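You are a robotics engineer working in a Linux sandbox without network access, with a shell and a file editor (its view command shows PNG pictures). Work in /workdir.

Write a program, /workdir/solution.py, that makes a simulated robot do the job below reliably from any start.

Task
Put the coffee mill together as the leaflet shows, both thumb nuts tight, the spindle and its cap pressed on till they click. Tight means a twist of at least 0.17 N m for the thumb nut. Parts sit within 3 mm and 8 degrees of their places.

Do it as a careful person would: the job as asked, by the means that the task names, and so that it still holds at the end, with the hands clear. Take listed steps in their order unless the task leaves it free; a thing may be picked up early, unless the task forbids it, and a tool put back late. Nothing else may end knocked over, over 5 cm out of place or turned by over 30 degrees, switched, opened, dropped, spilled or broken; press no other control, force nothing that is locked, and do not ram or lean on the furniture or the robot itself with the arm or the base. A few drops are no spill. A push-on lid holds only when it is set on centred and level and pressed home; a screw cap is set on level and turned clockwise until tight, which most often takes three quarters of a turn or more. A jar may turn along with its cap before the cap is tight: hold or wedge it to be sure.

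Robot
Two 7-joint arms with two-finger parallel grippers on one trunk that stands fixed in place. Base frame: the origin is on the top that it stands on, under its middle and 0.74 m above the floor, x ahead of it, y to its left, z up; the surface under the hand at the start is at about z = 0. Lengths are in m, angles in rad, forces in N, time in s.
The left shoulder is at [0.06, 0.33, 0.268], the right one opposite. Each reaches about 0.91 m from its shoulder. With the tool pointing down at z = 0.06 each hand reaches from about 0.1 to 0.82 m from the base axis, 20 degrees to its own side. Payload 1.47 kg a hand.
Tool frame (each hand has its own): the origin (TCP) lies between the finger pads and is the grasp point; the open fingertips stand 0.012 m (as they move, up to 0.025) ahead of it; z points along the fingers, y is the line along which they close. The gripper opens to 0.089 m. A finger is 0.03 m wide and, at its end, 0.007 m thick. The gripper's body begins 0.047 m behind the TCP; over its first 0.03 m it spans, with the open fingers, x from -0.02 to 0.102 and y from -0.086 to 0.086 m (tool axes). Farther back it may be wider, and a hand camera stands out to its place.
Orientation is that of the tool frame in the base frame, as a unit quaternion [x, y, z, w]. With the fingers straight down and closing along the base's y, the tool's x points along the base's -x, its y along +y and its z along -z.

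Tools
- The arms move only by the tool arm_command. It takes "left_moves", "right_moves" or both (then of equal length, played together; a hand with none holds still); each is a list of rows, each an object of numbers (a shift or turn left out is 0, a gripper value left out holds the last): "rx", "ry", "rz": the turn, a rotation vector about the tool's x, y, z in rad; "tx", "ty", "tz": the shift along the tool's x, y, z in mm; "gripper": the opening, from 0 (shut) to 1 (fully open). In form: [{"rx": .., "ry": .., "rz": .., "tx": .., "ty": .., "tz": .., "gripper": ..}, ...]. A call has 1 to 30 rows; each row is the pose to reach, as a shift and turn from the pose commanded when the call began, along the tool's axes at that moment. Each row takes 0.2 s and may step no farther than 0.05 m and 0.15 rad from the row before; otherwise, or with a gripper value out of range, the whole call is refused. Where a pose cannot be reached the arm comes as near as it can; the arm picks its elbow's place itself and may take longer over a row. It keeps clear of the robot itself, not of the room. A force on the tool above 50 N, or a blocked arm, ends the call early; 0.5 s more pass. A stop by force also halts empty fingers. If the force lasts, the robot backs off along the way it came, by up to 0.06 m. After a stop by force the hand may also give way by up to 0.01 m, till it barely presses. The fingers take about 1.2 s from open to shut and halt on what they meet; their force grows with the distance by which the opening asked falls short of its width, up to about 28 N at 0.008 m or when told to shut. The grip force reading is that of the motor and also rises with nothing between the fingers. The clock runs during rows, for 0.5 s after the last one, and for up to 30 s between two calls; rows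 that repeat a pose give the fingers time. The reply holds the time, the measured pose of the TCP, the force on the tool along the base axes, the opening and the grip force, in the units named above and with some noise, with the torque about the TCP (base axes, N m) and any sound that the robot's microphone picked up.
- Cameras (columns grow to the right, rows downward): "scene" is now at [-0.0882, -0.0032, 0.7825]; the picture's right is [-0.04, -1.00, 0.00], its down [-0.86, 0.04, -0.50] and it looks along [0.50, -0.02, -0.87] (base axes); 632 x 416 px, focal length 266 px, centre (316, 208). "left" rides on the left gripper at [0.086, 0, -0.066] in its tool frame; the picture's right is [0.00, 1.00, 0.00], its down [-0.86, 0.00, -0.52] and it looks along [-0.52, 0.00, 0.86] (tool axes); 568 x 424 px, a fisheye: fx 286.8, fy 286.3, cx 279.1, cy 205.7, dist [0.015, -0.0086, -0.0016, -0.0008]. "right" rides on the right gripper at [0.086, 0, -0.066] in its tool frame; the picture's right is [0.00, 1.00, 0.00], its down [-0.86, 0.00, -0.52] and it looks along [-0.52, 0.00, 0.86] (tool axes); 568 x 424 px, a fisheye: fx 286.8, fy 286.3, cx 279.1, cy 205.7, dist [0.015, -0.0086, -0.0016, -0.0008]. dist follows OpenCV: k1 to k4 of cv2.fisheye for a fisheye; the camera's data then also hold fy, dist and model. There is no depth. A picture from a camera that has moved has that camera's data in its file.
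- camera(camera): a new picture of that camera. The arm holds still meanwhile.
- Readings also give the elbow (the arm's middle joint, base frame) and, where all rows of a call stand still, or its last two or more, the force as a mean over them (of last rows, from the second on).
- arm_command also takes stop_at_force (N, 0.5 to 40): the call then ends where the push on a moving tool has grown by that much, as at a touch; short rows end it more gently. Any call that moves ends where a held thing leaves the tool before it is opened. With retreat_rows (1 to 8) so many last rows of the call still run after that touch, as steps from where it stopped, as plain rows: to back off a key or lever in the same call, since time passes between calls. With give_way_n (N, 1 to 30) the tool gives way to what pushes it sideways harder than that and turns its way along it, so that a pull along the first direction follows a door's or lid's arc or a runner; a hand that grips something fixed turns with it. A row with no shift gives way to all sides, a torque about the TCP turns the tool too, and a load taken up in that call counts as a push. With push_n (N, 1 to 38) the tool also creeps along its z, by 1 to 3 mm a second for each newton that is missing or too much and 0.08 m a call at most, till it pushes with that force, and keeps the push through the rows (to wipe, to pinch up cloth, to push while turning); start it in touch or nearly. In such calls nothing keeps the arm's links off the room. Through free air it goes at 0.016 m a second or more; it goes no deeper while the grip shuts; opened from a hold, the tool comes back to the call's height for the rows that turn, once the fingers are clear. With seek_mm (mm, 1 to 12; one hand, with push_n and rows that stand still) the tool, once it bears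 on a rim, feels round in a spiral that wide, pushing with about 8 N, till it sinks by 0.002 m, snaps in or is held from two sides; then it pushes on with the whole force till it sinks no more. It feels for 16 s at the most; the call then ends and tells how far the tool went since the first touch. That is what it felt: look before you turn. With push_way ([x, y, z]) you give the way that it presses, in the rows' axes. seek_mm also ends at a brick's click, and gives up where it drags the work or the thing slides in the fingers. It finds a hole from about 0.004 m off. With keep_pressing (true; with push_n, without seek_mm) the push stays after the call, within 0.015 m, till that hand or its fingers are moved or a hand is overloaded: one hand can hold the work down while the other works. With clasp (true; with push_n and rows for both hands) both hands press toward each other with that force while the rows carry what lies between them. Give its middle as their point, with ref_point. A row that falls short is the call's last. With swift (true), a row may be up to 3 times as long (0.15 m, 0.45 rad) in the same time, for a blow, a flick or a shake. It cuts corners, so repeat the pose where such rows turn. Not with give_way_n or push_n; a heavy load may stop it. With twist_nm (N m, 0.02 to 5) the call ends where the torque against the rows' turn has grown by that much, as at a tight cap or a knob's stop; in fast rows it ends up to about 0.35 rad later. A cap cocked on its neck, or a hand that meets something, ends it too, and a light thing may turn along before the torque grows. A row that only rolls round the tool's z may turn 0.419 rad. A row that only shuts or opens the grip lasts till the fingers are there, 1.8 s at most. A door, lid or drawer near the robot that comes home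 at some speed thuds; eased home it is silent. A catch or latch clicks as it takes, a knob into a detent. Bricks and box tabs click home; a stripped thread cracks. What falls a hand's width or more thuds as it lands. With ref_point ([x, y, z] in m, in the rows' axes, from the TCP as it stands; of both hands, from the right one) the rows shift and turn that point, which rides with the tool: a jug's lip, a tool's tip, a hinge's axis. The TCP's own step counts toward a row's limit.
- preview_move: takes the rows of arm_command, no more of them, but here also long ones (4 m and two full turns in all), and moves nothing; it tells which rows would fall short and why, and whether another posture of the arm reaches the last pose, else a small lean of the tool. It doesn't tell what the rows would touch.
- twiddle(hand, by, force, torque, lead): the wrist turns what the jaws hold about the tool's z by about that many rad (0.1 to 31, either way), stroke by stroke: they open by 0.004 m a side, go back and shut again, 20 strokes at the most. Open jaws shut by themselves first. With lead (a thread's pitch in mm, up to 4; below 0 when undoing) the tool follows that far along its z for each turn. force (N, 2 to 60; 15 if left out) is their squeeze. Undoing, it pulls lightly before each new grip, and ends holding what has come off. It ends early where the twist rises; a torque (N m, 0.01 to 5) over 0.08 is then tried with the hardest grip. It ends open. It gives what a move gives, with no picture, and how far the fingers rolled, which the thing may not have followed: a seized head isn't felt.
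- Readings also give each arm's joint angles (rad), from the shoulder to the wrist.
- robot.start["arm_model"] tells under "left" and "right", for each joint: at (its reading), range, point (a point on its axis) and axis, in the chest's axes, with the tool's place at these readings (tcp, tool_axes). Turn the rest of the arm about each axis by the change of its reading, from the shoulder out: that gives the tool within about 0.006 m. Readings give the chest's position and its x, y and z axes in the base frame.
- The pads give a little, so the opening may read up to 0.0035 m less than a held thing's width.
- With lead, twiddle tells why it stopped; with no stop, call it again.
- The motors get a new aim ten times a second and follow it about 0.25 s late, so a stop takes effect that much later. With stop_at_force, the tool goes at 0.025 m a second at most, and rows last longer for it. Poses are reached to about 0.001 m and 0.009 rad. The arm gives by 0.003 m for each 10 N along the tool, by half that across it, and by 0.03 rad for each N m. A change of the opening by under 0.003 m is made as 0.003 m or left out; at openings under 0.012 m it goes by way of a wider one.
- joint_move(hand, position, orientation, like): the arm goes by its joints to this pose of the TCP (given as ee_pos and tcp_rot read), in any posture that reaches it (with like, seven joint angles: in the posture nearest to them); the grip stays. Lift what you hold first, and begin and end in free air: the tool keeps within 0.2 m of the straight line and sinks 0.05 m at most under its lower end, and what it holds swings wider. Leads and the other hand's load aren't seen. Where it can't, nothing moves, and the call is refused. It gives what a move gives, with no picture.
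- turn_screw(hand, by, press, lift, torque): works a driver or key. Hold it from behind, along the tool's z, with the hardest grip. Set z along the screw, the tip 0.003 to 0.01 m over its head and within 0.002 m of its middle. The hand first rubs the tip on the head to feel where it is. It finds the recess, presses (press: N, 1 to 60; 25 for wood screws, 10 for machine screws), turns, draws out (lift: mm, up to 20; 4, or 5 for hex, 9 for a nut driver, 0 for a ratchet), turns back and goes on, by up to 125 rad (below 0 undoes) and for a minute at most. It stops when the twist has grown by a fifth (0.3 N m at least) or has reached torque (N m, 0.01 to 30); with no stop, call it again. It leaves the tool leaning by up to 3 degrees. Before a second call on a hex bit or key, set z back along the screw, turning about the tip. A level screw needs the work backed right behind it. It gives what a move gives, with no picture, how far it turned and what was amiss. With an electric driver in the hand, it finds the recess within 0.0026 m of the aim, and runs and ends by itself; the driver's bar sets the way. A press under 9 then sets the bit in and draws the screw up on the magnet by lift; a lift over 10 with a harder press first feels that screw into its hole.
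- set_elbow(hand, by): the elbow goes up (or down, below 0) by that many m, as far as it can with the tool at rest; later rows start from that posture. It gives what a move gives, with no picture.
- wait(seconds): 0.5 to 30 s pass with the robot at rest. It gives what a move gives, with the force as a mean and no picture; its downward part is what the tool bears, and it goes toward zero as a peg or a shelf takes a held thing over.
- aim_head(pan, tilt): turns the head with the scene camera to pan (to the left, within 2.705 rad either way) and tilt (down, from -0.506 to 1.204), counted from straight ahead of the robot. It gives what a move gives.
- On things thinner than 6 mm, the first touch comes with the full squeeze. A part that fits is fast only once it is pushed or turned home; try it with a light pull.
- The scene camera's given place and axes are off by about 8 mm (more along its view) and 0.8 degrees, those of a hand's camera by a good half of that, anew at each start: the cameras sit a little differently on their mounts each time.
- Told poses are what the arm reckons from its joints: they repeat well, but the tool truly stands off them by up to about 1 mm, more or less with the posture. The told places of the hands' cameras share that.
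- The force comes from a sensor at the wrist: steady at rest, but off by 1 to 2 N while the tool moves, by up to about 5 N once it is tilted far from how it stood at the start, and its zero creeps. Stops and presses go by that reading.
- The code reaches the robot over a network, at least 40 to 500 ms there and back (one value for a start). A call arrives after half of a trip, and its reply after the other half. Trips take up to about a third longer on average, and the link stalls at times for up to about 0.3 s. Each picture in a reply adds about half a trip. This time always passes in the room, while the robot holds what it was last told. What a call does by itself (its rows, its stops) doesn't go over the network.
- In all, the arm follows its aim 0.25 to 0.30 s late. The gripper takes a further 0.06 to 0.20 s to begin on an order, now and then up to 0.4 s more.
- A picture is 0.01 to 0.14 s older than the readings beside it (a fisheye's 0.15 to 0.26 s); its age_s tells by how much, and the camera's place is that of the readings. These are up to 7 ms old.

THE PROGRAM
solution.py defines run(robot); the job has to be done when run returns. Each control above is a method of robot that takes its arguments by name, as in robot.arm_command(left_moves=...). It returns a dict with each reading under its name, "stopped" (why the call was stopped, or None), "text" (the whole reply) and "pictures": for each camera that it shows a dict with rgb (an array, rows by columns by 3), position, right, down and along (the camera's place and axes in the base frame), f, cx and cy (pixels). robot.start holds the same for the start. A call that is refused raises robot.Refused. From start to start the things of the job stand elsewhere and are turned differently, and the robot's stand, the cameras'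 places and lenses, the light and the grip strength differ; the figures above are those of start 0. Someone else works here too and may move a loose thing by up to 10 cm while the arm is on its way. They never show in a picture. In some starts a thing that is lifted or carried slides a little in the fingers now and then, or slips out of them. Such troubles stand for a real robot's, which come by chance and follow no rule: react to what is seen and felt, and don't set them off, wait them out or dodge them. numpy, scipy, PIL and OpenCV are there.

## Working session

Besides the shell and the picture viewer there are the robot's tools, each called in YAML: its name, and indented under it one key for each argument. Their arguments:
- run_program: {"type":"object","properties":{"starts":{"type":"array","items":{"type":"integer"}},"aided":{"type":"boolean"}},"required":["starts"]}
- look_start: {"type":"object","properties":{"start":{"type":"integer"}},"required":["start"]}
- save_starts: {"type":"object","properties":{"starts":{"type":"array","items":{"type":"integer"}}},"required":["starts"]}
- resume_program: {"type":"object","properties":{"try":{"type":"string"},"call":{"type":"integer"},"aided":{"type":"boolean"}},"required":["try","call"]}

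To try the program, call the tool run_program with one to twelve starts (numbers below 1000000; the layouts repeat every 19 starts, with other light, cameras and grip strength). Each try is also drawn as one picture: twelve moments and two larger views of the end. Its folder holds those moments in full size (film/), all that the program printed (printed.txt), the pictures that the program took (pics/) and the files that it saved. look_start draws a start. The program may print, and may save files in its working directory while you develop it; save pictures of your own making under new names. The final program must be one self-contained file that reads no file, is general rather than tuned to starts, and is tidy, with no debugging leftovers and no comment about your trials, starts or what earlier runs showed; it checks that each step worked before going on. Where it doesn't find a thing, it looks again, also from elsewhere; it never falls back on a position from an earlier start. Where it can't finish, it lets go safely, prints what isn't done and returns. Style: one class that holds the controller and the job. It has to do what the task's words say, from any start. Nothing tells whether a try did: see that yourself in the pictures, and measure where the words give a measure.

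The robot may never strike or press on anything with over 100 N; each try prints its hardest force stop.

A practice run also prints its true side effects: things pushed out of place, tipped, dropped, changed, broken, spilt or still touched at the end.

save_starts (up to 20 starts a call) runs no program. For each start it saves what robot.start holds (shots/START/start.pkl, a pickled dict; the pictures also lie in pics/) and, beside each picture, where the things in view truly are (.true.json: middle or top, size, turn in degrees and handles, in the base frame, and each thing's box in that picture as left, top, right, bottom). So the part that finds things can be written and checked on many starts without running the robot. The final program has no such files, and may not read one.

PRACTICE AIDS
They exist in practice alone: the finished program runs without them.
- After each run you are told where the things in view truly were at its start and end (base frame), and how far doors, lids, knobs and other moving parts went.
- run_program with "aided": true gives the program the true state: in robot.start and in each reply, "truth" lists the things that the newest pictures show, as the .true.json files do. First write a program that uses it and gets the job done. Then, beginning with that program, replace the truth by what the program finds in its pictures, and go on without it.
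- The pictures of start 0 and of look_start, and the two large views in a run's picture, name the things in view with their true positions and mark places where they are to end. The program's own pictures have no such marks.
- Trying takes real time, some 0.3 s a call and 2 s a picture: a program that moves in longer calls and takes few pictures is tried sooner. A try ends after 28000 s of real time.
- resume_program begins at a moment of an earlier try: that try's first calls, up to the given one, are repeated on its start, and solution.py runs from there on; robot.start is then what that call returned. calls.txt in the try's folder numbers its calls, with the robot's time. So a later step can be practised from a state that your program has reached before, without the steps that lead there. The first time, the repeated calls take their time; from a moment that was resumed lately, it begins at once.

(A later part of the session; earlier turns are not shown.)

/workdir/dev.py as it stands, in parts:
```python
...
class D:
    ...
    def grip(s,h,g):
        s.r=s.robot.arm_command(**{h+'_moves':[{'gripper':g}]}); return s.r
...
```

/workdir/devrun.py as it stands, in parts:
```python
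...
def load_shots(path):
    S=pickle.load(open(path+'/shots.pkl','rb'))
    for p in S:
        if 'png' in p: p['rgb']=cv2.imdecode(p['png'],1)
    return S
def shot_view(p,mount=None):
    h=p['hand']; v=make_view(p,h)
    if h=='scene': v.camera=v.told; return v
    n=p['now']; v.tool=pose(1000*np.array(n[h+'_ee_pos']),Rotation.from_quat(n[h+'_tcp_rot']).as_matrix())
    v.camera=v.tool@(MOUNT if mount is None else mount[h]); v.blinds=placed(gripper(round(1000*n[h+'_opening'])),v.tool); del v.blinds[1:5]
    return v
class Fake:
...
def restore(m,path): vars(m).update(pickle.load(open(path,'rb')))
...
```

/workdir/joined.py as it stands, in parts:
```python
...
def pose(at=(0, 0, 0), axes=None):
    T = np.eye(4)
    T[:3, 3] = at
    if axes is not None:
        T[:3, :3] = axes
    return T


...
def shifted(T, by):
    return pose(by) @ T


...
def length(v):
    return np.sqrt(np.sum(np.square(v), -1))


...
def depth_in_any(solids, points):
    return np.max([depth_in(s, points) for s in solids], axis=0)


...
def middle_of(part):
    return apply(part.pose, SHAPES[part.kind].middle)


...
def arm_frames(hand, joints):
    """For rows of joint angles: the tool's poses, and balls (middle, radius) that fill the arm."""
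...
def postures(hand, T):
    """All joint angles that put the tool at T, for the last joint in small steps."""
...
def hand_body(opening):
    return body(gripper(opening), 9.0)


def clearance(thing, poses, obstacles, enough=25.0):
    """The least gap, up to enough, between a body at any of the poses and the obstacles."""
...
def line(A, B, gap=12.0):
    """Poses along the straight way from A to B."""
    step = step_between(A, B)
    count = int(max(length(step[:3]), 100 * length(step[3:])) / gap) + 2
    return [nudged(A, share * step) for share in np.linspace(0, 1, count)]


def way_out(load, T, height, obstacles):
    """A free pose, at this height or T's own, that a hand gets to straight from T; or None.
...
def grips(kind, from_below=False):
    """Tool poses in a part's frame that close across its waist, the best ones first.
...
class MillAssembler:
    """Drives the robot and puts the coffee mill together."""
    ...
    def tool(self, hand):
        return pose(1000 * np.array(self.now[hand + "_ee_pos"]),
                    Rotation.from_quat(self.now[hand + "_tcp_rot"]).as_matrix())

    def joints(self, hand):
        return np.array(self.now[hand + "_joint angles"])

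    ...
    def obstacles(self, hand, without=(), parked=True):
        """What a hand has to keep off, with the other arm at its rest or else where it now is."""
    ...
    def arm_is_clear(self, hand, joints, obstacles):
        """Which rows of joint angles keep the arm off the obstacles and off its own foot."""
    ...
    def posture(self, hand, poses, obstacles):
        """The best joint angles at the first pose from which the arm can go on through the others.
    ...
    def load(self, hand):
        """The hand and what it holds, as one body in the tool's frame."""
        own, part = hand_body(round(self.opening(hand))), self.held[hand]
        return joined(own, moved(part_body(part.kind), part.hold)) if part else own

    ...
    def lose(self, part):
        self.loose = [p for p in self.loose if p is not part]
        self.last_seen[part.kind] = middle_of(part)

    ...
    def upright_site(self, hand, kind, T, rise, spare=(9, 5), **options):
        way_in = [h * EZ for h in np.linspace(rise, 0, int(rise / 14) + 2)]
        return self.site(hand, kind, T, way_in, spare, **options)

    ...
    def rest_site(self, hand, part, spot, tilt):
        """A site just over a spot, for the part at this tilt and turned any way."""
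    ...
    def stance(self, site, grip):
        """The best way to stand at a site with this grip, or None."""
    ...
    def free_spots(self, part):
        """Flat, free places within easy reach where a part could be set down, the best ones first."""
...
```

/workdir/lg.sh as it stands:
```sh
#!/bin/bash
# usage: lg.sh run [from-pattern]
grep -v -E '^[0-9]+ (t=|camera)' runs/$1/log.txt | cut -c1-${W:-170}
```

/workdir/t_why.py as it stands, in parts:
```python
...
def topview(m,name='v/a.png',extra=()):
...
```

```bash
cd /workdir && cat > t_st2.py <<'E'
from devrun import *
def state(run,step,shot,lift=0):
    S=pickle.load(open('runs/'+run+'/shots.pkl','rb')); p=S[shot]
    m=MillAssembler(Fake(p['now'])); restore(m,'runs/'+run+'/state_'+step+'.pkl'); m.now=dict(p['now'])
    c=p['ctx']; m.held=c['held']; m.case=c['case']; m.built=c['built']
    for h,k in m.held.items():
        if k:
            q=min([q for q in m.loose if q.kind==k.kind],key=lambda q:length(middle_of(q)-m.tool(h)[:3,3])); m.lose(q)
    if lift: put(m,p['hand'],shifted(m.tool(p['hand']),lift*EZ))
    return m
def put(m,h,T,q=None):
    if q is None:
        Q=postures(h,T); q=Q[np.argmin(length(Q-m.joints(h)))]
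    m.now={**m.now,h+'_ee_pos':(T[:3,3]/1000).tolist(),h+'_tcp_rot':Rotation.from_matrix(T[:3,:3]).as_quat().tolist(),h+'_joint angles':list(q)}
def gaps(m,h,T,parked=False):
    return [(k,round(g,1)) for k,o in enumerate(m.obstacles(h,parked=parked)) if (g:=clearance(m.load(h),[T],[o],30))<30]
def armgaps(m,h,q):
    _,b,r=arm_frames(h,q)
    return [(k,np.round(g,0).tolist()) for k,o in enumerate(m.obstacles(h)) if (g:=-depth_in_any(o.solids,b[0])-r).min()<15]
E
cat > t_a.py <<'E'
from t_st2 import *
m=state('025_start24','collar',80,55); h='right'; T=m.tool(h)
print(T.round(2),m.joints(h),m.table[:2,3],m.leaflet[:2,3],len(m.room),len(m.fixtures))
for z in (0,50,100,150,200): print(z,gaps(m,h,shifted(T,z*EZ)),len(postures(h,shifted(T,z*EZ))))
print(armgaps(m,h,m.joints(h)))
m=state('025_start27','drawer',20,55); h='left'; held=m.held[h]; print(held.grip.lean,held.grip.side,held.spot,m.tool(h).round(2))
part=Record(kind='drawer',pose=m.tool(h)@held.hold)
for spot in (held.spot,*m.free_spots(part)):
    site=m.rest_site(h,part,spot,0); st=m.stance(site,held.grip); print(spot,st and (round(st.cost,2),st.first.round(2)))
    if st:
        obs=m.obstacles(h)
        for z in (0,100,140,180,220,260,300,350):
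            e=way_out(m.load(h),st.first,z,obs); print(z,e is not None and (e[:3,3].round(),m.posture(h,[*line(e,st.first,80)[:-1],st.first,st.goal],obs)))
from t_why import topview
cv2.imwrite('v/a.png',topview(m))
E
python t_a.py
```

```text
Traceback (most recent call last):
  File "/workdir/t_a.py", line 2, in <module>
    m=state('025_start24','collar',80,55); h='right'; T=m.tool(h)
  File "/workdir/t_st2.py", line 8, in state
    q=min([q for q in m.loose if q.kind==k.kind],key=lambda q:length(middle_of(q)-m.tool(h)[:3,3])); m.lose(q)
ValueError: min() iterable argument is empty
```

```bash
cd /workdir && python - <<'E'
s=open('t_st2.py').read()
s=s.replace("        if k:\n","        if k and any(q.kind==k.kind for q in m.loose):\n")
open('t_st2.py','w').write(s)
E
python t_a.py
```

```text
[[  -0.86   -0.5     0.14  660.3 ]
 [  -0.49    0.87    0.08 -423.  ]
 [  -0.16    0.     -0.99   82.6 ]
 [   0.      0.      0.      1.  ]] [-0.23  0.55  0.05  1.76  0.12  0.71  2.35] [ 325.86 -105.  ] [515.3  -95.65] 7 3
0 [(1, np.float64(15.1))] 46
50 [(1, np.float64(15.1))] 49
100 [(1, np.float64(15.1))] 49
150 [(1, np.float64(15.1))] 58
200 [(1, np.float64(15.1))] 66
[]
-35 3.141592653589793 [ 360. -440.    0.] [[ -0.45   0.84  -0.31  28.8 ]
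 [  0.69   0.54   0.48 185.7 ]
 [  0.57  -0.    -0.82  81.6 ]
 [  0.     0.     0.     1.  ]]
[ 360. -440.    0.] (np.float64(0.11), array([[   0.21,   -0.97,    0.15,  360.08],
       [  -0.79,   -0.26,   -0.55, -440.32],
       [   0.57,    0.  ,   -0.82,   73.74],
       [   0.  ,    0.  ,    0.  ,    1.  ]]))
0 (array([ 360., -440.,   74.]), namespace(joints=array([ 1.17,  1.15,  0.05,  0.95,  0.08,  0.44, -0.2 ]), cost=np.float64(0.007400295688560464)))
100 (array([ 360., -440.,  100.]), namespace(joints=array([ 1.17,  1.1 ,  0.04,  0.96,  0.09,  0.47, -0.2 ]), cost=np.float64(0.00859567107838084)))
140 (array([ 360., -440.,  140.]), namespace(joints=array([ 1.18,  1.04,  0.02,  0.95,  0.11,  0.54, -0.2 ]), cost=np.float64(0.014827026528702197)))
180 (array([ 360., -440.,  180.]), None)
220 (array([ 360., -440.,  220.]), None)
260 False
300 False
350 False
[ 360. -440.    0.] (np.float64(0.11), array([[   0.21,   -0.97,    0.15,  360.08],
       [  -0.79,   -0.26,   -0.55, -440.32],
       [   0.57,    0.  ,   -0.82,   73.74],
       [   0.  ,    0.  ,    0.  ,    1.  ]]))
0 (array([ 360., -440.,   74.]), namespace(joints=array([ 1.17,  1.15,  0.05,  0.95,  0.08,  0.44, -0.2 ]), cost=np.float64(0.007400295688560464)))
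100 (array([ 360., -440.,  100.]), namespace(joints=array([ 1.17,  1.1 ,  0.04,  0.96,  0.09,  0.47, -0.2 ]), cost=np.float64(0.00859567107838084)))
140 (array([ 360., -440.,  140.]), namespace(joints=array([ 1.18,  1.04,  0.02,  0.95,  0.11,  0.54, -0.2 ]), cost=np.float64(0.014827026528702197)))
180 (array([ 360., -440.,  180.]), None)
220 (array([ 360., -440.,  220.]), None)
260 False
300 False
350 False
```

View /workdir/v/a.png

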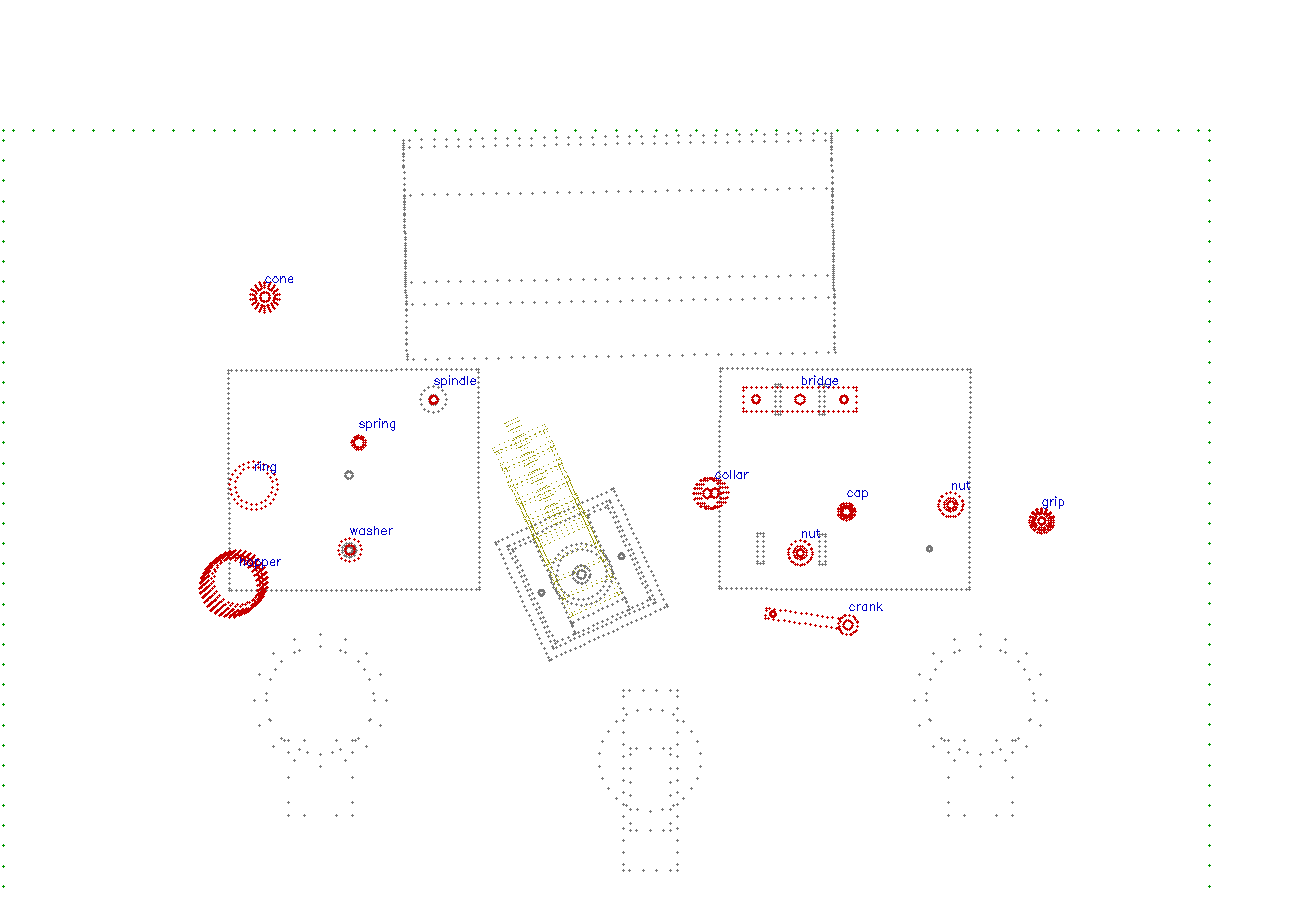

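```bash
cd /workdir && cat > t_a.py <<'E'
from t_st2 import *
m=state('025_start33','drawer',21); h='left'
part=[p for p in m.loose if p.kind=='drawer'][0]; print(part.pose.round(2))
for h in HANDS:
  src=m.upright_site(h,'drawer',part.pose,55,(14,9,6)); seen=set()
  for g in grips('drawer'):
    if (g.side,g.lean) in seen: continue
    seen.add((g.side,g.lean)); T=part.pose@g.pose
    Q=postures(h,T); ok=m.arm_is_clear(h,Q,src.obstacles).sum() if len(Q) else 0
    reach=m.posture(h,[shifted(T,z*EZ) for z in (125,55,0)],src.obstacles)
    L=hand_body(66)
    if abs(g.lean)<60 and len(Q): print(h,round(g.side/DEG),g.lean,T[:3,3].round(),len(Q),ok,reach and round(reach.cost,1),[(k,round(float(c),1)) for k,o in enumerate(src.obstacles) if (c:=clearance(L,[shifted(T,z*EZ) for z in(0,20,55)],[o],3))<3], bool(m.stance(src,g)))
print(len(m.room),len(m.fixtures),[p.kind for p in m.loose])
from t_why import topview
cv2.imwrite('v/a.png',topview(m)[150:,100:1200])
E
python t_a.py
```

```text
[[ -0.06   0.98  -0.18 216.73]
 [ -1.    -0.06   0.02 354.39]
 [  0.01   0.18   0.98   3.24]
 [  0.     0.     0.     1.  ]]
left 0 0 [212. 355.  32.] 43 0 None [(10, -4.6), (28, 1.5)] False
left 180 0 [212. 355.  32.] 40 0 None [(10, -4.6), (28, 1.5)] False
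left 0 9 [211. 352.  32.] 35 0 None [(10, -6.1), (28, 1.5)] False
left 180 9 [210. 359.  40.] 62 62 4.2 [(10, -1.4), (28, 1.5)] False
left 0 14 [211. 350.  32.] 48 0 None [(0, 2.6), (10, -6.7), (28, 1.5)] False
left 180 -14 [211. 350.  32.] 47 0 None [(0, 2.6), (10, -6.7), (28, 1.5)] False
left 0 -14 [211. 351.  34.] 92 58 4.2 [(10, 2.4), (28, 1.5)] True
left 180 14 [211. 351.  34.] 78 56 4.2 [(10, 2.4), (28, 1.5)] True
left 0 19 [211. 348.  31.] 56 0 None [(0, 1.3), (10, -6.7), (28, 1.5)] False
left 180 19 [211. 353.  34.] 94 50 4.1 [(28, 1.5)] True
left 0 25 [211. 346.  31.] 71 71 4.5 [(0, -0.2), (10, -6.7), (28, 1.5)] False
left 180 -25 [211. 346.  31.] 87 87 4.0 [(0, -0.2), (10, -6.7), (28, 1.5)] False
left 0 -25 [210. 355.  42.] 101 30 4.0 [(28, 1.5)] True
left 180 25 [210. 355.  42.] 89 30 4.0 [(28, 1.5)] True
left 0 35 [211. 343.  30.] 85 39 5.0 [(0, -1.6), (10, -3.8), (28, 1.5)] False
left 180 -35 [211. 343.  30.] 105 59 3.6 [(0, -1.6), (10, -3.8), (28, 1.5)] False
left 0 -35 [209. 359.  47.] 110 0 None [(28, 2.8)] False
left 180 35 [209. 359.  47.] 101 0 None [(28, 2.8)] False
left 0 45 [212. 340.  27.] 86 32 2.4 [(0, -9.4), (8, -1.0), (10, 0.3), (28, 1.5)] False
left 180 -45 [212. 340.  27.] 105 50 3.3 [(0, -3.9), (8, 1.0), (10, 0.3), (28, 1.5)] False
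left 180 -55 [211. 337.  31.] 149 91 2.5 [(0, 1.1), (10, 1.7), (28, 1.5)] False
left 0 -45 [209. 364.  52.] 148 0 None [] False
left 180 45 [209. 364.  52.] 148 0 None [] False
right 0 0 [212. 355.  32.] 24 0 None [(11, -59.6), (28, 1.5)] False
right 180 0 [212. 355.  32.] 41 0 None [(11, -59.6), (28, 1.5)] False
right 0 9 [211. 352.  32.] 34 0 None [(11, -59.1), (28, 1.5)] False
right 0 14 [211. 350.  32.] 41 0 None [(0, 2.6), (11, -59.1), (28, 1.5)] False
right 180 -14 [211. 350.  32.] 53 0 None [(0, 2.6), (11, -59.1), (28, 1.5)] False
right 0 19 [211. 348.  31.] 49 0 None [(0, 1.3), (11, -59.5), (28, 1.5)] False
right 0 25 [211. 346.  31.] 57 0 None [(0, -0.2), (11, -58.8), (28, 1.5)] False
right 180 -25 [211. 346.  31.] 70 0 None [(0, -0.2), (11, -58.8), (28, 1.5)] False
right 0 35 [211. 343.  30.] 167 0 None [(0, -1.6), (11, -48.8), (28, 1.5)] False
right 180 -35 [211. 343.  30.] 173 0 None [(0, -1.6), (11, -48.8), (28, 1.5)] False
right 0 45 [212. 340.  27.] 302 0 None [(0, -9.4), (8, -1.0), (11, -44.1), (28, 1.5)] False
right 180 -45 [212. 340.  27.] 310 0 None [(0, -3.9), (8, 1.0), (11, -44.1), (28, 1.5)] False
right 180 -55 [211. 337.  31.] 297 103 1.5 [(0, 1.1), (11, -42.7), (28, 1.5)] False
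7 3 ['spindle', 'spring', 'washer', 'bridge', 'cone', 'nut', 'nut', 'collar', 'cap', 'crank', 'hopper', 'ring', 'grip', 'drawer']
```

View /workdir/v/a.png

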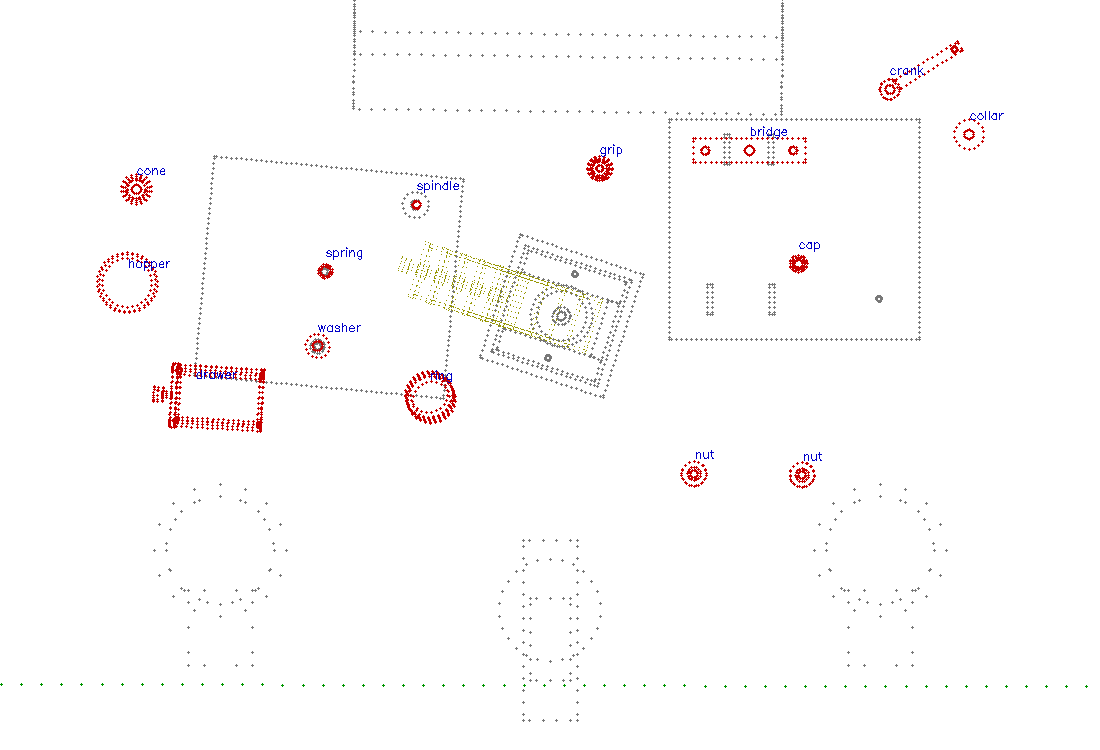

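```bash
cd /workdir; grep -h -o "out of reach.*" runs/02[0-5]*/log.txt | sed 's/[0-9.]\+/N/g' | sort | uniq -c
```

```text
      7 out of reach, approached as far as the arm can: row N (row N: the arm would meet the other arm; short by N m and N rad)
     18 out of reach, approached as far as the arm can: row N (row N: the arm would meet the robot's body; short by N m and N rad)
```

```bash
cd /workdir && sed -n '/checkpoint drawer/,/checkpoint spindle/p' runs/025_start29/log.txt | cut -c1-230 | head -60
```

```text
--- checkpoint drawer after call 66 t 117.0
67 t=149.4 joint_move right {} p [309.5, -324.9, 460.1] F [-0.4, -0.2, -0.2] M [0.01, -0.07, -0.01] o 88.9 g 0.1 
68 t=151.2 joint_move left {} p [243.8, 200.0, 185.7] F [0.8, -0.3, 0.4] M [0.04, 0.12, 0.01] o 88.9 g 0.2 
70 camera left shot 19
71 t=154.7 joint_move left {} p [282.7, 294.3, 185.1] F [0.0, -0.1, -0.2] M [0.02, 0.0, -0.01] o 88.9 g 0.0 
73 camera left shot 20
74 t=159.0 joint_move left {} p [214.9, 280.3, 197.2] F [0.6, 0.2, -0.3] M [-0.01, 0.1, 0.01] o 88.9 g 0.0 
76 camera left shot 21
  inspected [('drawer', 0.74, 7), ('drawer', 0.77, 6), ('drawer', 0.74, 7)]
    TRUE drawer [0.227, 0.263, 0.024] tilt 6 | believed [[226.0, 261.6, 23.0]]
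  plan drawer | drawer drawer left -25 26.083333333333336 3.4
77 t=171.3 arm_command left {'rows': 1, 'last': {'gripper': 0.79}} p [214.8, 280.4, 197.0] F [0.5, 0.3, -0.2] M [-0.02, 0.09, 0.01] o 69.8 g 0.1 
78 t=172.7 joint_move left {} p [229.5, 250.0, 99.3] F [0.4, 0.3, 0.0] M [-0.04, 0.07, 0.03] o 69.8 g 0.1 
80 camera left shot 22
  located drawer [ 0.87 -0.4   0.3 ] 0.78 0.77
81 t=174.9 arm_command left {'rows': 1, 'last': {'tx': -7.89, 'ty': -2.32, 'tz': 23.03, 'ry': -0.01}} p [228.9, 251.1, 74.7] F [0.5, 0.4, -0.3] M [-0.04, 0.09, 0.02] o 69.8 g 0.0 
82 t=176.9 arm_command left {'stop_at_force': 6, 'rows': 7, 'last': {'tx': -10.83, 'ty': -2.93, 'tz': 27.94}} p [228.8, 251.3, 45.0] F [0.2, 0.0, 0.1] M [0.01, 0.04, 0.01] o 69.8 g 0.2 
83 t=178.8 arm_command left {'rows': 1, 'last': {'gripper': 0.0}} p [228.8, 251.2, 45.2] F [0.3, 0.1, 0.4] M [0.01, 0.05, 0.02] o 56.6 g 26.8 
  grasp off [ 0.11 -0.13 -0.63] opening 56.6 56.3
85 camera left shot 23
    TRUE hold drawer [ 0.37  0.52 -0.73] tilt 6 6.7 
86 t=181.4 arm_command left {'rows': 4, 'last': {'tx': 20.22, 'ty': 5.63, 'tz': -50.84}} p [228.3, 251.7, 99.7] F [0.5, 0.0, -0.7] M [0.03, 0.07, 0.03] o 56.6 g 27.5 
87 t=182.8 arm_command left {'rows': 3, 'last': {'tx': 29.25, 'ty': 8.04, 'tz': -74.35}} p [228.2, 252.5, 180.5] F [0.3, 0.2, -0.9] M [0.01, 0.06, 0.02] o 56.6 g 27.2 
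88 t=184.8 joint_move left {} p [342.5, -31.5, 179.6] F [0.1, 0.1, -0.3] M [-0.02, 0.03, 0.0] o 56.6 g 27.6 
89 t=186.0 arm_command left {'rows': 3, 'last': {'tx': -31.96, 'ty': -0.83, 'tz': 73.76}} p [341.0, -31.9, 100.0] F [0.5, 0.1, -0.3] M [-0.02, 0.06, 0.03] o 56.6 g 26.9 
91 camera left shot 24
    TRUE hold drawer [ 0.42  0.3  -1.48] tilt 1 1.6 
  case [-1.29  0.14 -0.14] 0.4
  in hand [ 1.07  0.18 -0.12 -0.59 -0.  ] [ 1.09  0.17 -0.12 -0.61 -0.  ] -0.0 0.0
92 t=189.5 arm_command left {'stop_at_force': 5, 'rows': 5, 'last': {'tx': -13.84, 'ty': -0.35, 'tz': 29.9, 'ry': -0.01}} p [341.0, -32.4, 66.3] F [0.3, 0.1, 0.1] M [-0.05, 0.05, 0.02] o 56.6 g 27.5 
93 t=192.1 arm_command left {'stop_at_force': 3.0, 'rows': 9, 'last': {'tx': -6.77, 'ty': -0.7, 'tz': 17.01, 'rz': 0.01}} p [340.2, -32.2, 52.6] F [0.1, 0.1, -0.4] M [-0.01, 0.01, 0.0] o 56.6 g 27.4 stopped in row 9 (left hand): t
94 t=193.1 arm_command left {'rows': 2, 'last': {'tx': 0.17, 'ty': 0.07, 'tz': 0.07}} p [340.0, -31.4, 53.0] F [0.4, 0.3, -0.1] M [-0.05, 0.06, 0.03] o 56.6 g 26.4 
95 t=197.3 arm_command left {'stop_at_force': 5, 'rows': 18, 'last': {'tx': 47.43, 'ty': 0.2, 'tz': 22.15, 'ry': 0.03}} p [341.0, 21.2, 51.7] F [0.3, 0.3, 0.3] M [-0.02, 0.0, 0.0] o 56.6 g 27.1 
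  in -1.8 0 0 -0.3 [0.3 0.3 0.3]
96 t=198.3 arm_command left {'rows': 1, 'last': {'gripper': 0.73}} p [341.0, 21.0, 50.4] F [0.3, 0.0, 0.4] M [-0.02, 0.06, 0.02] o 65.1 g 0.1 
97 t=199.5 arm_command left {'rows': 3, 'last': {'tx': 18.78, 'ty': 0.06, 'tz': -40.89}} p [340.8, 20.9, 96.5] F [0.3, 0.2, 0.0] M [-0.02, 0.04, 0.01] o 65.1 g 0.0 
98 t=201.6 arm_command left {'rows': 1, 'last': {'gripper': 0.0}} p [340.7, 21.2, 95.7] F [0.4, -0.2, 0.0] M [0.04, 0.06, 0.03] o 0.0 g 20.8 
99 t=202.4 arm_command left {'rows': 1, 'last': {'tx': 1.79, 'tz': -3.91}} p [340.1, 21.3, 100.2] F [0.7, 0.4, -0.2] M [-0.04, 0.11, 0.04] o 0.0 g 20.7 
100 t=203.7 joint_move left {} p [339.8, -43.2, 99.7] F [-0.1, 0.2, 0.1] M [-0.03, 0.0, -0.01] o 0.0 g 21.2 
101 t=204.5 arm_command left {'rows': 1, 'last': {'tx': -0.19, 'ty': 0.21, 'tz': 9.34}} p [340.7, -43.9, 90.5] F [0.4, -0.4, -0.1] M [0.05, 0.04, 0.0] o 0.0 g 20.1 
102 t=205.3 arm_command left {'rows': 1, 'last': {'tx': 0.5, 'ty': -0.63, 'tz': 15.14}} p [339.2, -43.1, 76.0] F [0.3, 0.3, -0.1] M [-0.03, 0.05, 0.0] o 0.0 g 20.6 
103 t=207.4 arm_command left {'stop_at_force': 6, 'rows': 7, 'last': {'tx': -0.33, 'ty': 0.97, 'tz': 30.64}} p [340.3, -43.0, 45.3] F [-0.5, 0.0, 0.1] M [0.0, -0.05, 0.0] o 0.0 g 20.7 
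104 t=212.0 arm_command left {'stop_at_force': 4, 'rows': 19, 'last': {'tx': 57.3, 'ty': -0.08, 'tz': -0.06}} p [341.0, 9.7, 45.4] F [0.0, -1.3, -0.2] M [0.0, 0.0, -0.01] o 0.0 g 22.0 stopped in row 19 (left hand): the force on th
  pushed -3.4 [ 0.  -1.3 -0.2]
105 t=213.2 arm_command left {'rows': 3, 'last': {'tx': -8.17, 'ty': -0.51, 'tz': -59.94}} p [339.9, 2.0, 104.9] F [0.1, -0.4, -0.1] M [0.05, 0.01, 0.0] o 0.0 g 20.6 
Trouble at 213 s, with the drawer: the drawer did not go home.
106 t=218.8 arm_command left {'stop_at_force': 15, 'rows': 7, 'last': {'tz': -125.1}} p [339.9, 1.5, 230.0] F [-0.5, 0.1, -0.2] M [0.0, -0.06, -0.01] o 0.0 g 20.7 
107 t=219.9 arm_command left {'rows': 1, 'last': {'gripper': 0.0}} p [339.9, 1.5, 229.7] F [-0.5, 0.1, 0.1] M [0.01, -0.07, -0.01] o 0.0 g 20.7 
108 t=221.2 joint_move left {} p [339.7, 0.7, 89.6] F [-0.6, 0.4, -0.5] M [-0.05, -0.07, 0.0] o 0.0 g 20.7 
109 t=222.0 arm_command left {'rows': 1, 'last': {'tx': -0.03, 'ty': 0.6, 'tz': 14.24}} p [340.5, 0.4, 76.0] F [0.0, 0.3, 0.0] M [-0.03, 0.0, -0.01] o 0.0 g 20.3 
110 t=224.1 arm_command left {'stop_at_force': 6, 'rows': 7, 'last': {'tx': 0.3, 'ty': -0.29, 'tz': 30.64, 'rz': -0.01}} p [340.2, 1.3, 45.0] F [-0.3, 0.3, -0.5] M [-0.03, -0.03, 0.0] o 0.0 g 20.6 
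111 t=225.7 arm_command left {'stop_at_force': 4, 'rows': 4, 'last': {'tx': 13.0, 'ty': 0.14, 'tz': -0.36, 'rx': -0.01}} p [340.5, 9.8, 46.0] F [-0.1, -1.2, -0.1] M [-0.02, -0.03, 0.0] o 0.0 g 22.5 stopped in row 4 (left hand): th
  pushed -3.5 [-0.1 -1.2 -0.1]
112 t=226.9 arm_command left {'rows': 3, 'last': {'tx': -8.08, 'ty': 0.08, 'tz': -59.35}} p [340.4, 1.7, 105.8] F [0.2, 0.2, 0.1] M [-0.02, 0.05, 0.0] o 0.0 g 20.9 
Trouble at 227 s, with the drawer: the drawer did not go home.
113 t=232.5 arm_command left {'stop_at_force': 15, 'rows': 7, 'last': {'tx': -0.35, 'ty': 0.7, 'tz': -124.2}} p [341.4, 1.6, 229.3] F [-0.3, 0.5, -0.2] M [-0.06, -0.04, -0.01] o 0.0 g 20.8 
114 t=233.5 arm_command left {'rows': 1, 'last': {'gripper': 0.0}} p [341.3, 1.6, 229.1] F [-0.2, 0.5, -0.3] M [-0.06, -0.02, -0.01] o 0.0 g 20.9 
115 t=234.8 joint_move left {} p [340.2, 0.9, 90.5] F [-0.1, 0.6, -0.3] M [-0.09, -0.01, 0.01] o 0.0 g 20.6 
116 t=235.6 arm_command left {'rows': 1, 'last': {'tx': -0.12, 'ty': 0.12, 'tz': 15.14}} p [340.0, 1.0, 75.1] F [-0.3, -0.2, -0.3] M [0.05, -0.03, 0.0] o 0.0 g 20.4 
117 t=237.6 arm_command left {'stop_at_force': 6, 'rows': 7, 'last': {'tx': -0.28, 'ty': 0.3, 'tz': 29.74, 'rz': -0.01}} p [340.5, 0.3, 45.5] F [-0.4, 0.1, -0.1] M [0.0, -0.05, -0.01] o 0.0 g 20.9 
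```

```bash
cd /workdir && ./lg.sh 025_start21 | sed -n '/checkpoint drawer/,/checkpoint spindle/p' | cut -c1-170; echo; ./lg.sh 025_start35 | sed -n '/checkpoint collar/,/checkpoint crank/p' | cut -c1-130
```

```text
--- checkpoint drawer after call 70 t 117.3
  plan drawer | drawer None left 45 31.625 3.5
  located drawer [2.04 0.15 0.  ] 0.78 0.8
  grasp off [-0.19 -0.39 -0.68] opening 56.4 56.3
    TRUE hold drawer [ 1.38 -0.03 -1.54] tilt 0 0.4 
  inspected [('drawer', 0.79, 0), ('drawer', 0.79, 0), ('drawer', 0.79, 0)]
    TRUE drawer [0.182, 0.219, 0.019] tilt 0 | believed [[181.7, 218.8, 19.0]]
  plan drawer | drawer drawer left 25 26.083333333333336 2.9
  located drawer [ 0.16 -0.24 -0.  ] 0.79 0.79
  grasp off [ 0.44 -0.1  -0.59] opening 56.4 56.3
    TRUE hold drawer [ 0.01 -0.13 -0.14] tilt 0 0.5 
    TRUE hold drawer [ 6.5  -0.44 10.84] tilt 9 1.6 SLID
  case [-0.12  0.16 -0.36] 0.43
  in hand [ 0.05 -0.17 -0.05  0.66 -0.  ] [ -3.94  -0.28 -12.35  11.19   0.  ] 0.41 -0.48
  inspected [('drawer', 0.79, 0), ('drawer', 0.79, 0), ('drawer', 0.79, 0)]
    TRUE drawer [0.181, 0.159, 0.019] tilt 0 | believed [[181.2, 158.9, 19.0]]
  plan drawer | drawer drawer right 0 26.083333333333336 1.5
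  located drawer [ 0.49 -0.54 -0.  ] 0.93 0.79
  grasp off [-0.13  0.07  0.56] opening 56.4 56.3
    TRUE hold drawer [ 0.19  0.29 -0.03] tilt 0 0.2 
    TRUE hold drawer [ 1.7  -0.24 -0.47] tilt 1 1.5 
  case [ 0.16 -1.22  0.13] 0.45
  in hand [ 0.17 -0.36  0.13 -0.02 -0.  ] [ 0.13 -0.36  0.18 -0.03 -0.  ] -0.0 0.0
  in 0.2 0 0 42.7 [-0.28  0.11  0.4 ]
  in 0.2 -0.8 0 33.8 [0.13 0.06 0.8 ]
  in 0.2 0.8 0 55.0 [-0.38 -2.1  -0.5 ]
  in 0.2 0 1.5 42.7 [-0.14 -0.37  0.2 ]
  in 0.2 0 -1.5 43.1 [-0.76 -1.42  0.2 ]
Trouble at 301 s, with the drawer: the drawer would not go in.
    TRUE hold drawer [ 1.36  0.05 -0.09] tilt 1 1.6 
  case [0.22 0.15 0.11] 0.45
  in hand [-0.02  0.    0.02 -0.16 -0.  ] [ 0.03 -0.01  0.03 -0.23 -0.  ] -0.0 0.0
  in -0.3 0 0 13.8 [-0.06  0.13  0.7 ]
  in -0.3 -0.8 0 21.1 [ 0.14 -1.02  3.7 ]
  in -0.3 0.8 0 54.5 [-0.19  0.07 -0.5 ]
  in -0.3 0 1.5 42.9 [ 0.15 -1.56  0.4 ]
  in -0.3 0 -1.5 42.9 [-0.51 -1.31 -0.6 ]
Trouble at 339 s, with the drawer: the drawer would not go in.
    TRUE hold drawer [ 1.65  0.19 -0.95] tilt 1 1.6 
  case [-0.3   0.33  0.05] 0.45
  in hand [ 0.07  0.03  0.18 -0.66  0.  ] [ 0.16  0.03  0.21 -0.8   0.  ] -0.0 -0.02
  in -0.2 0 0 4.2 [-0.02  0.22  0.5 ]
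  pushed 0.2 [-0.9 -0.4  0.8]
--- checkpoint spindle after call 203 t 374.1

--- checkpoint collar after call 414 t 1100.7
  plan collar | collar collar right 0 8.800000000000002 0.8
  located collar [ 0.02 -0.83 -0.  ] 1.06 1.03
  grasp off [ 0.39  0.51 -1.02] opening 28.5 29.8
    TRUE hold collar [ 0.49 -1.53 -0.2 ] tilt 0 0.0 
    TRUE hold collar [ 0.33 -0.1   0.1 ] tilt 0 0.2 
  case [ 1.15  0.16 -0.21] 0.51
  in hand [-0.13  1.11 -0.37 -0.15 -0.  ] [-1.87  0.7  -1.69 -2.91 -0.  ] 0.08 0.1
  poke [0. 0.] [0.69 0.06] 39.7 [-0.03 -0.2   0.3 ] False
  poke [-0.6  0. ] [-0.51 -0.59] 39.4 [ 0.2  -0.73  0.3 ] False
  poke [-0.4  0.4] [0.13 0.43] 40.2 [ 0.18 -0.13  0.3 ] False
  poke [-1.2  0.2] [-1.43  0.85] 40.1 [0.61 0.02 0.4 ] False
  poke [ 0.6 -0.6] [ 0.41 -0.51] 39.0 [ 0.27 -0.24  0.6 ] False
  poke [ 1.2 -0.4] [ 1.58 -0.06] 40.0 [ 0.14 -0.42  0.2 ] False
  poke [ 0.  -0.6] [ 0.53 -0.33] 39.3 [ 0.15 -1.13  0.3 ] False
  poke [-0.8 -0.2] [-0.51 -0.59] 39.7 [ 0.3  -0.75 -0.1 ] False
  poke [ 1.2 -0.8] [ 1.43 -1.15] 39.3 [-0.3  -0.77  0.1 ] False
  poke [ 0.2 -1.2] [ 0.42 -1.22] 38.5 [ 0.24 -0.44  0.2 ] False
  poke [-1.2 -0.2] [-1.22  0.11] 40.4 [ 0.05 -0.41  0.5 ] False
  poke [1.  0.4] [0.52 0.28] 39.9 [ 0.09 -0.82  0.4 ] False
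  poke [-0.4  0.4] [-0.97  0.48] 40.3 [-0.07 -0.5   0.5 ] False
  poke [ 1.6 -0.2] [ 2.64 -0.41] 40.3 [-0.15 -0.38  0.3 ] False
  poke [-1.2 -0.8] [-0.6  -0.48] 39.5 [ 0.16 -1.03  0.2 ] False
  poke [1.4 0.4] [ 1.31 -0.53] 39.8 [ 0.01 -0.71  0.4 ] False
Trouble at 1175 s, with the collar: the collar would not go on.
    TRUE hold collar [ 1.    0.66 -0.37] tilt 0 0.2 
  case [-0.56  0.15 -0.08] 0.51
  in hand [-0.14  0.07 -0.16 -0.1  -0.  ] [-1.12 -0.18 -0.92 -3.07 -0.  ] 0.08 0.08
  poke [0. 0.] [ 0.23 -0.46] 39.4 [-0.29 -0.67 -0.1 ] False
  poke [-1.  0.] [-1.07  0.42] 40.2 [ 0.02 -0.61  0.2 ] False
  poke [1.2 0.2] [1.16 1.23] 40.1 [-0.18 -0.58  0.1 ] False
  poke [0.  0.8] [0.23 1.06] 40.3 [ 0.16 -0.32  0.  ] False
  poke [-0.8 -0.8] [-0.8  -1.33] 38.8 [ 0.21 -0.73  0.2 ] False
  poke [-1.6 -0.8] [-1.12 -1.49] 39.4 [ 0.01 -0.71  0.  ] False
  poke [ 0.4 -1.2] [-0.07 -0.42] 38.8 [ 0.07 -1.02  0.4 ] False
  poke [ 1.2 -0.8] [ 1.42 -0.62] 39.4 [-0.26 -0.47  0.1 ] False
  poke [-1.8 -0.6] [-1.09 -1.29] 39.1 [ 0.4  -0.76  0.1 ] False
  poke [ 0.2 -1.6] [-0.19 -1.31] 38.1 [ 0.4  -0.76 -0.3 ] False
  poke [-2.  -0.4] [-2.33 -0.72] 40.2 [ 0.03 -0.51  0.3 ] False
  poke [-1.  -0.2] [-1.36 -1.05] 39.3 [ 0.35 -1.16  0.2 ] False
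  poke [ 1.  -1.4] [ 0.8  -0.73] 39.1 [ 0.23 -0.54  0.3 ] False
  poke [-2.   0.2] [-1.65  0.6 ] 40.3 [ 0.12 -0.62  0.4 ] False
  poke [0.8 0.2] [0.33 0.34] 39.9 [-0.2  -0.78  0.2 ] False
  poke [-2.2 -1.6] [-1.06 -1.8 ] 38.8 [ 0.9  -0.83  0.4 ] False
Trouble at 1229 s, with the collar: the collar would not go on.
    TRUE hold collar [ 1.01  0.54 -0.53] tilt 0 0.3 
  case [ 0.29 -0.12 -0.02] 0.52
  in hand [-0.12 -0.04 -0.15 -0.06 -0.  ] [-1.11 -0.25 -0.85 -2.89 -0.  ] 0.07 0.07
  poke [0. 0.] [0.36 0.2 ] 39.7 [-0.22 -0.88  0.1 ] False
  poke [-1.2  0. ] [-1.71  0.58] 40.1 [-0.09 -0.69  0.4 ] False
  poke [ 1.4 -0.2] [ 1.12 -0.1 ] 39.3 [ 0.08 -0.92 -0.2 ] False
  poke [-0.4 -0.8] [-0.38 -0.81] 38.7 [ 0.13 -0.52 -0.1 ] False
  poke [-1.6 -0.8] [-1.31 -0.99] 39.1 [ 0.7 -0.8  0.1] False
  poke [ 0.6 -1.2] [ 0.58 -1.14] 38.4 [-0.42 -0.85 -0.1 ] False
  poke [-0.6  0.4] [ 0.09 -0.27] 39.8 [-0.01 -0.81 -0.1 ] False
  poke [-2.4 -0.4] [-2.25 -0.46] 40.1 [-0.01 -0.81  0.4 ] False
  poke [ 1.8 -1. ] [ 1.77 -1.3 ] 39.1 [-0.39 -0.65  0.3 ] False
  poke [-0.4 -1.8] [-0.43 -1.91] 38.0 [ 0.13 -0.52 -0.7 ] False
  poke [-0.4  1. ] [0.11 0.64] 39.9 [-0.29 -0.67  0.1 ] False
  poke [2.2 0. ] [ 2.14 -0.03] 39.8 [ 0.01 -0.71  0.5 ] False
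  poke [1.2 1. ] [1.68 1.04] 39.9 [ 0.07 -1.02  0.2 ] False
  poke [-1.  0.] [-1.89 -0.  ] 39.9 [-0.07 -0.5   0.1 ] False
  poke [-2.  -1.6] [-1.53 -1.87] 39.1 [ 0.32 -0.65  0.4 ] False
  poke [ 0.8 -2. ] [ 0.91 -1.69] -0.5 [-0.18 -0.58  0.1 ] False
  seated [-0.36  0.84 -0.51  0.06  0.  ] 0.49 123
--- checkpoint crank after call 542 t 1288.0
```

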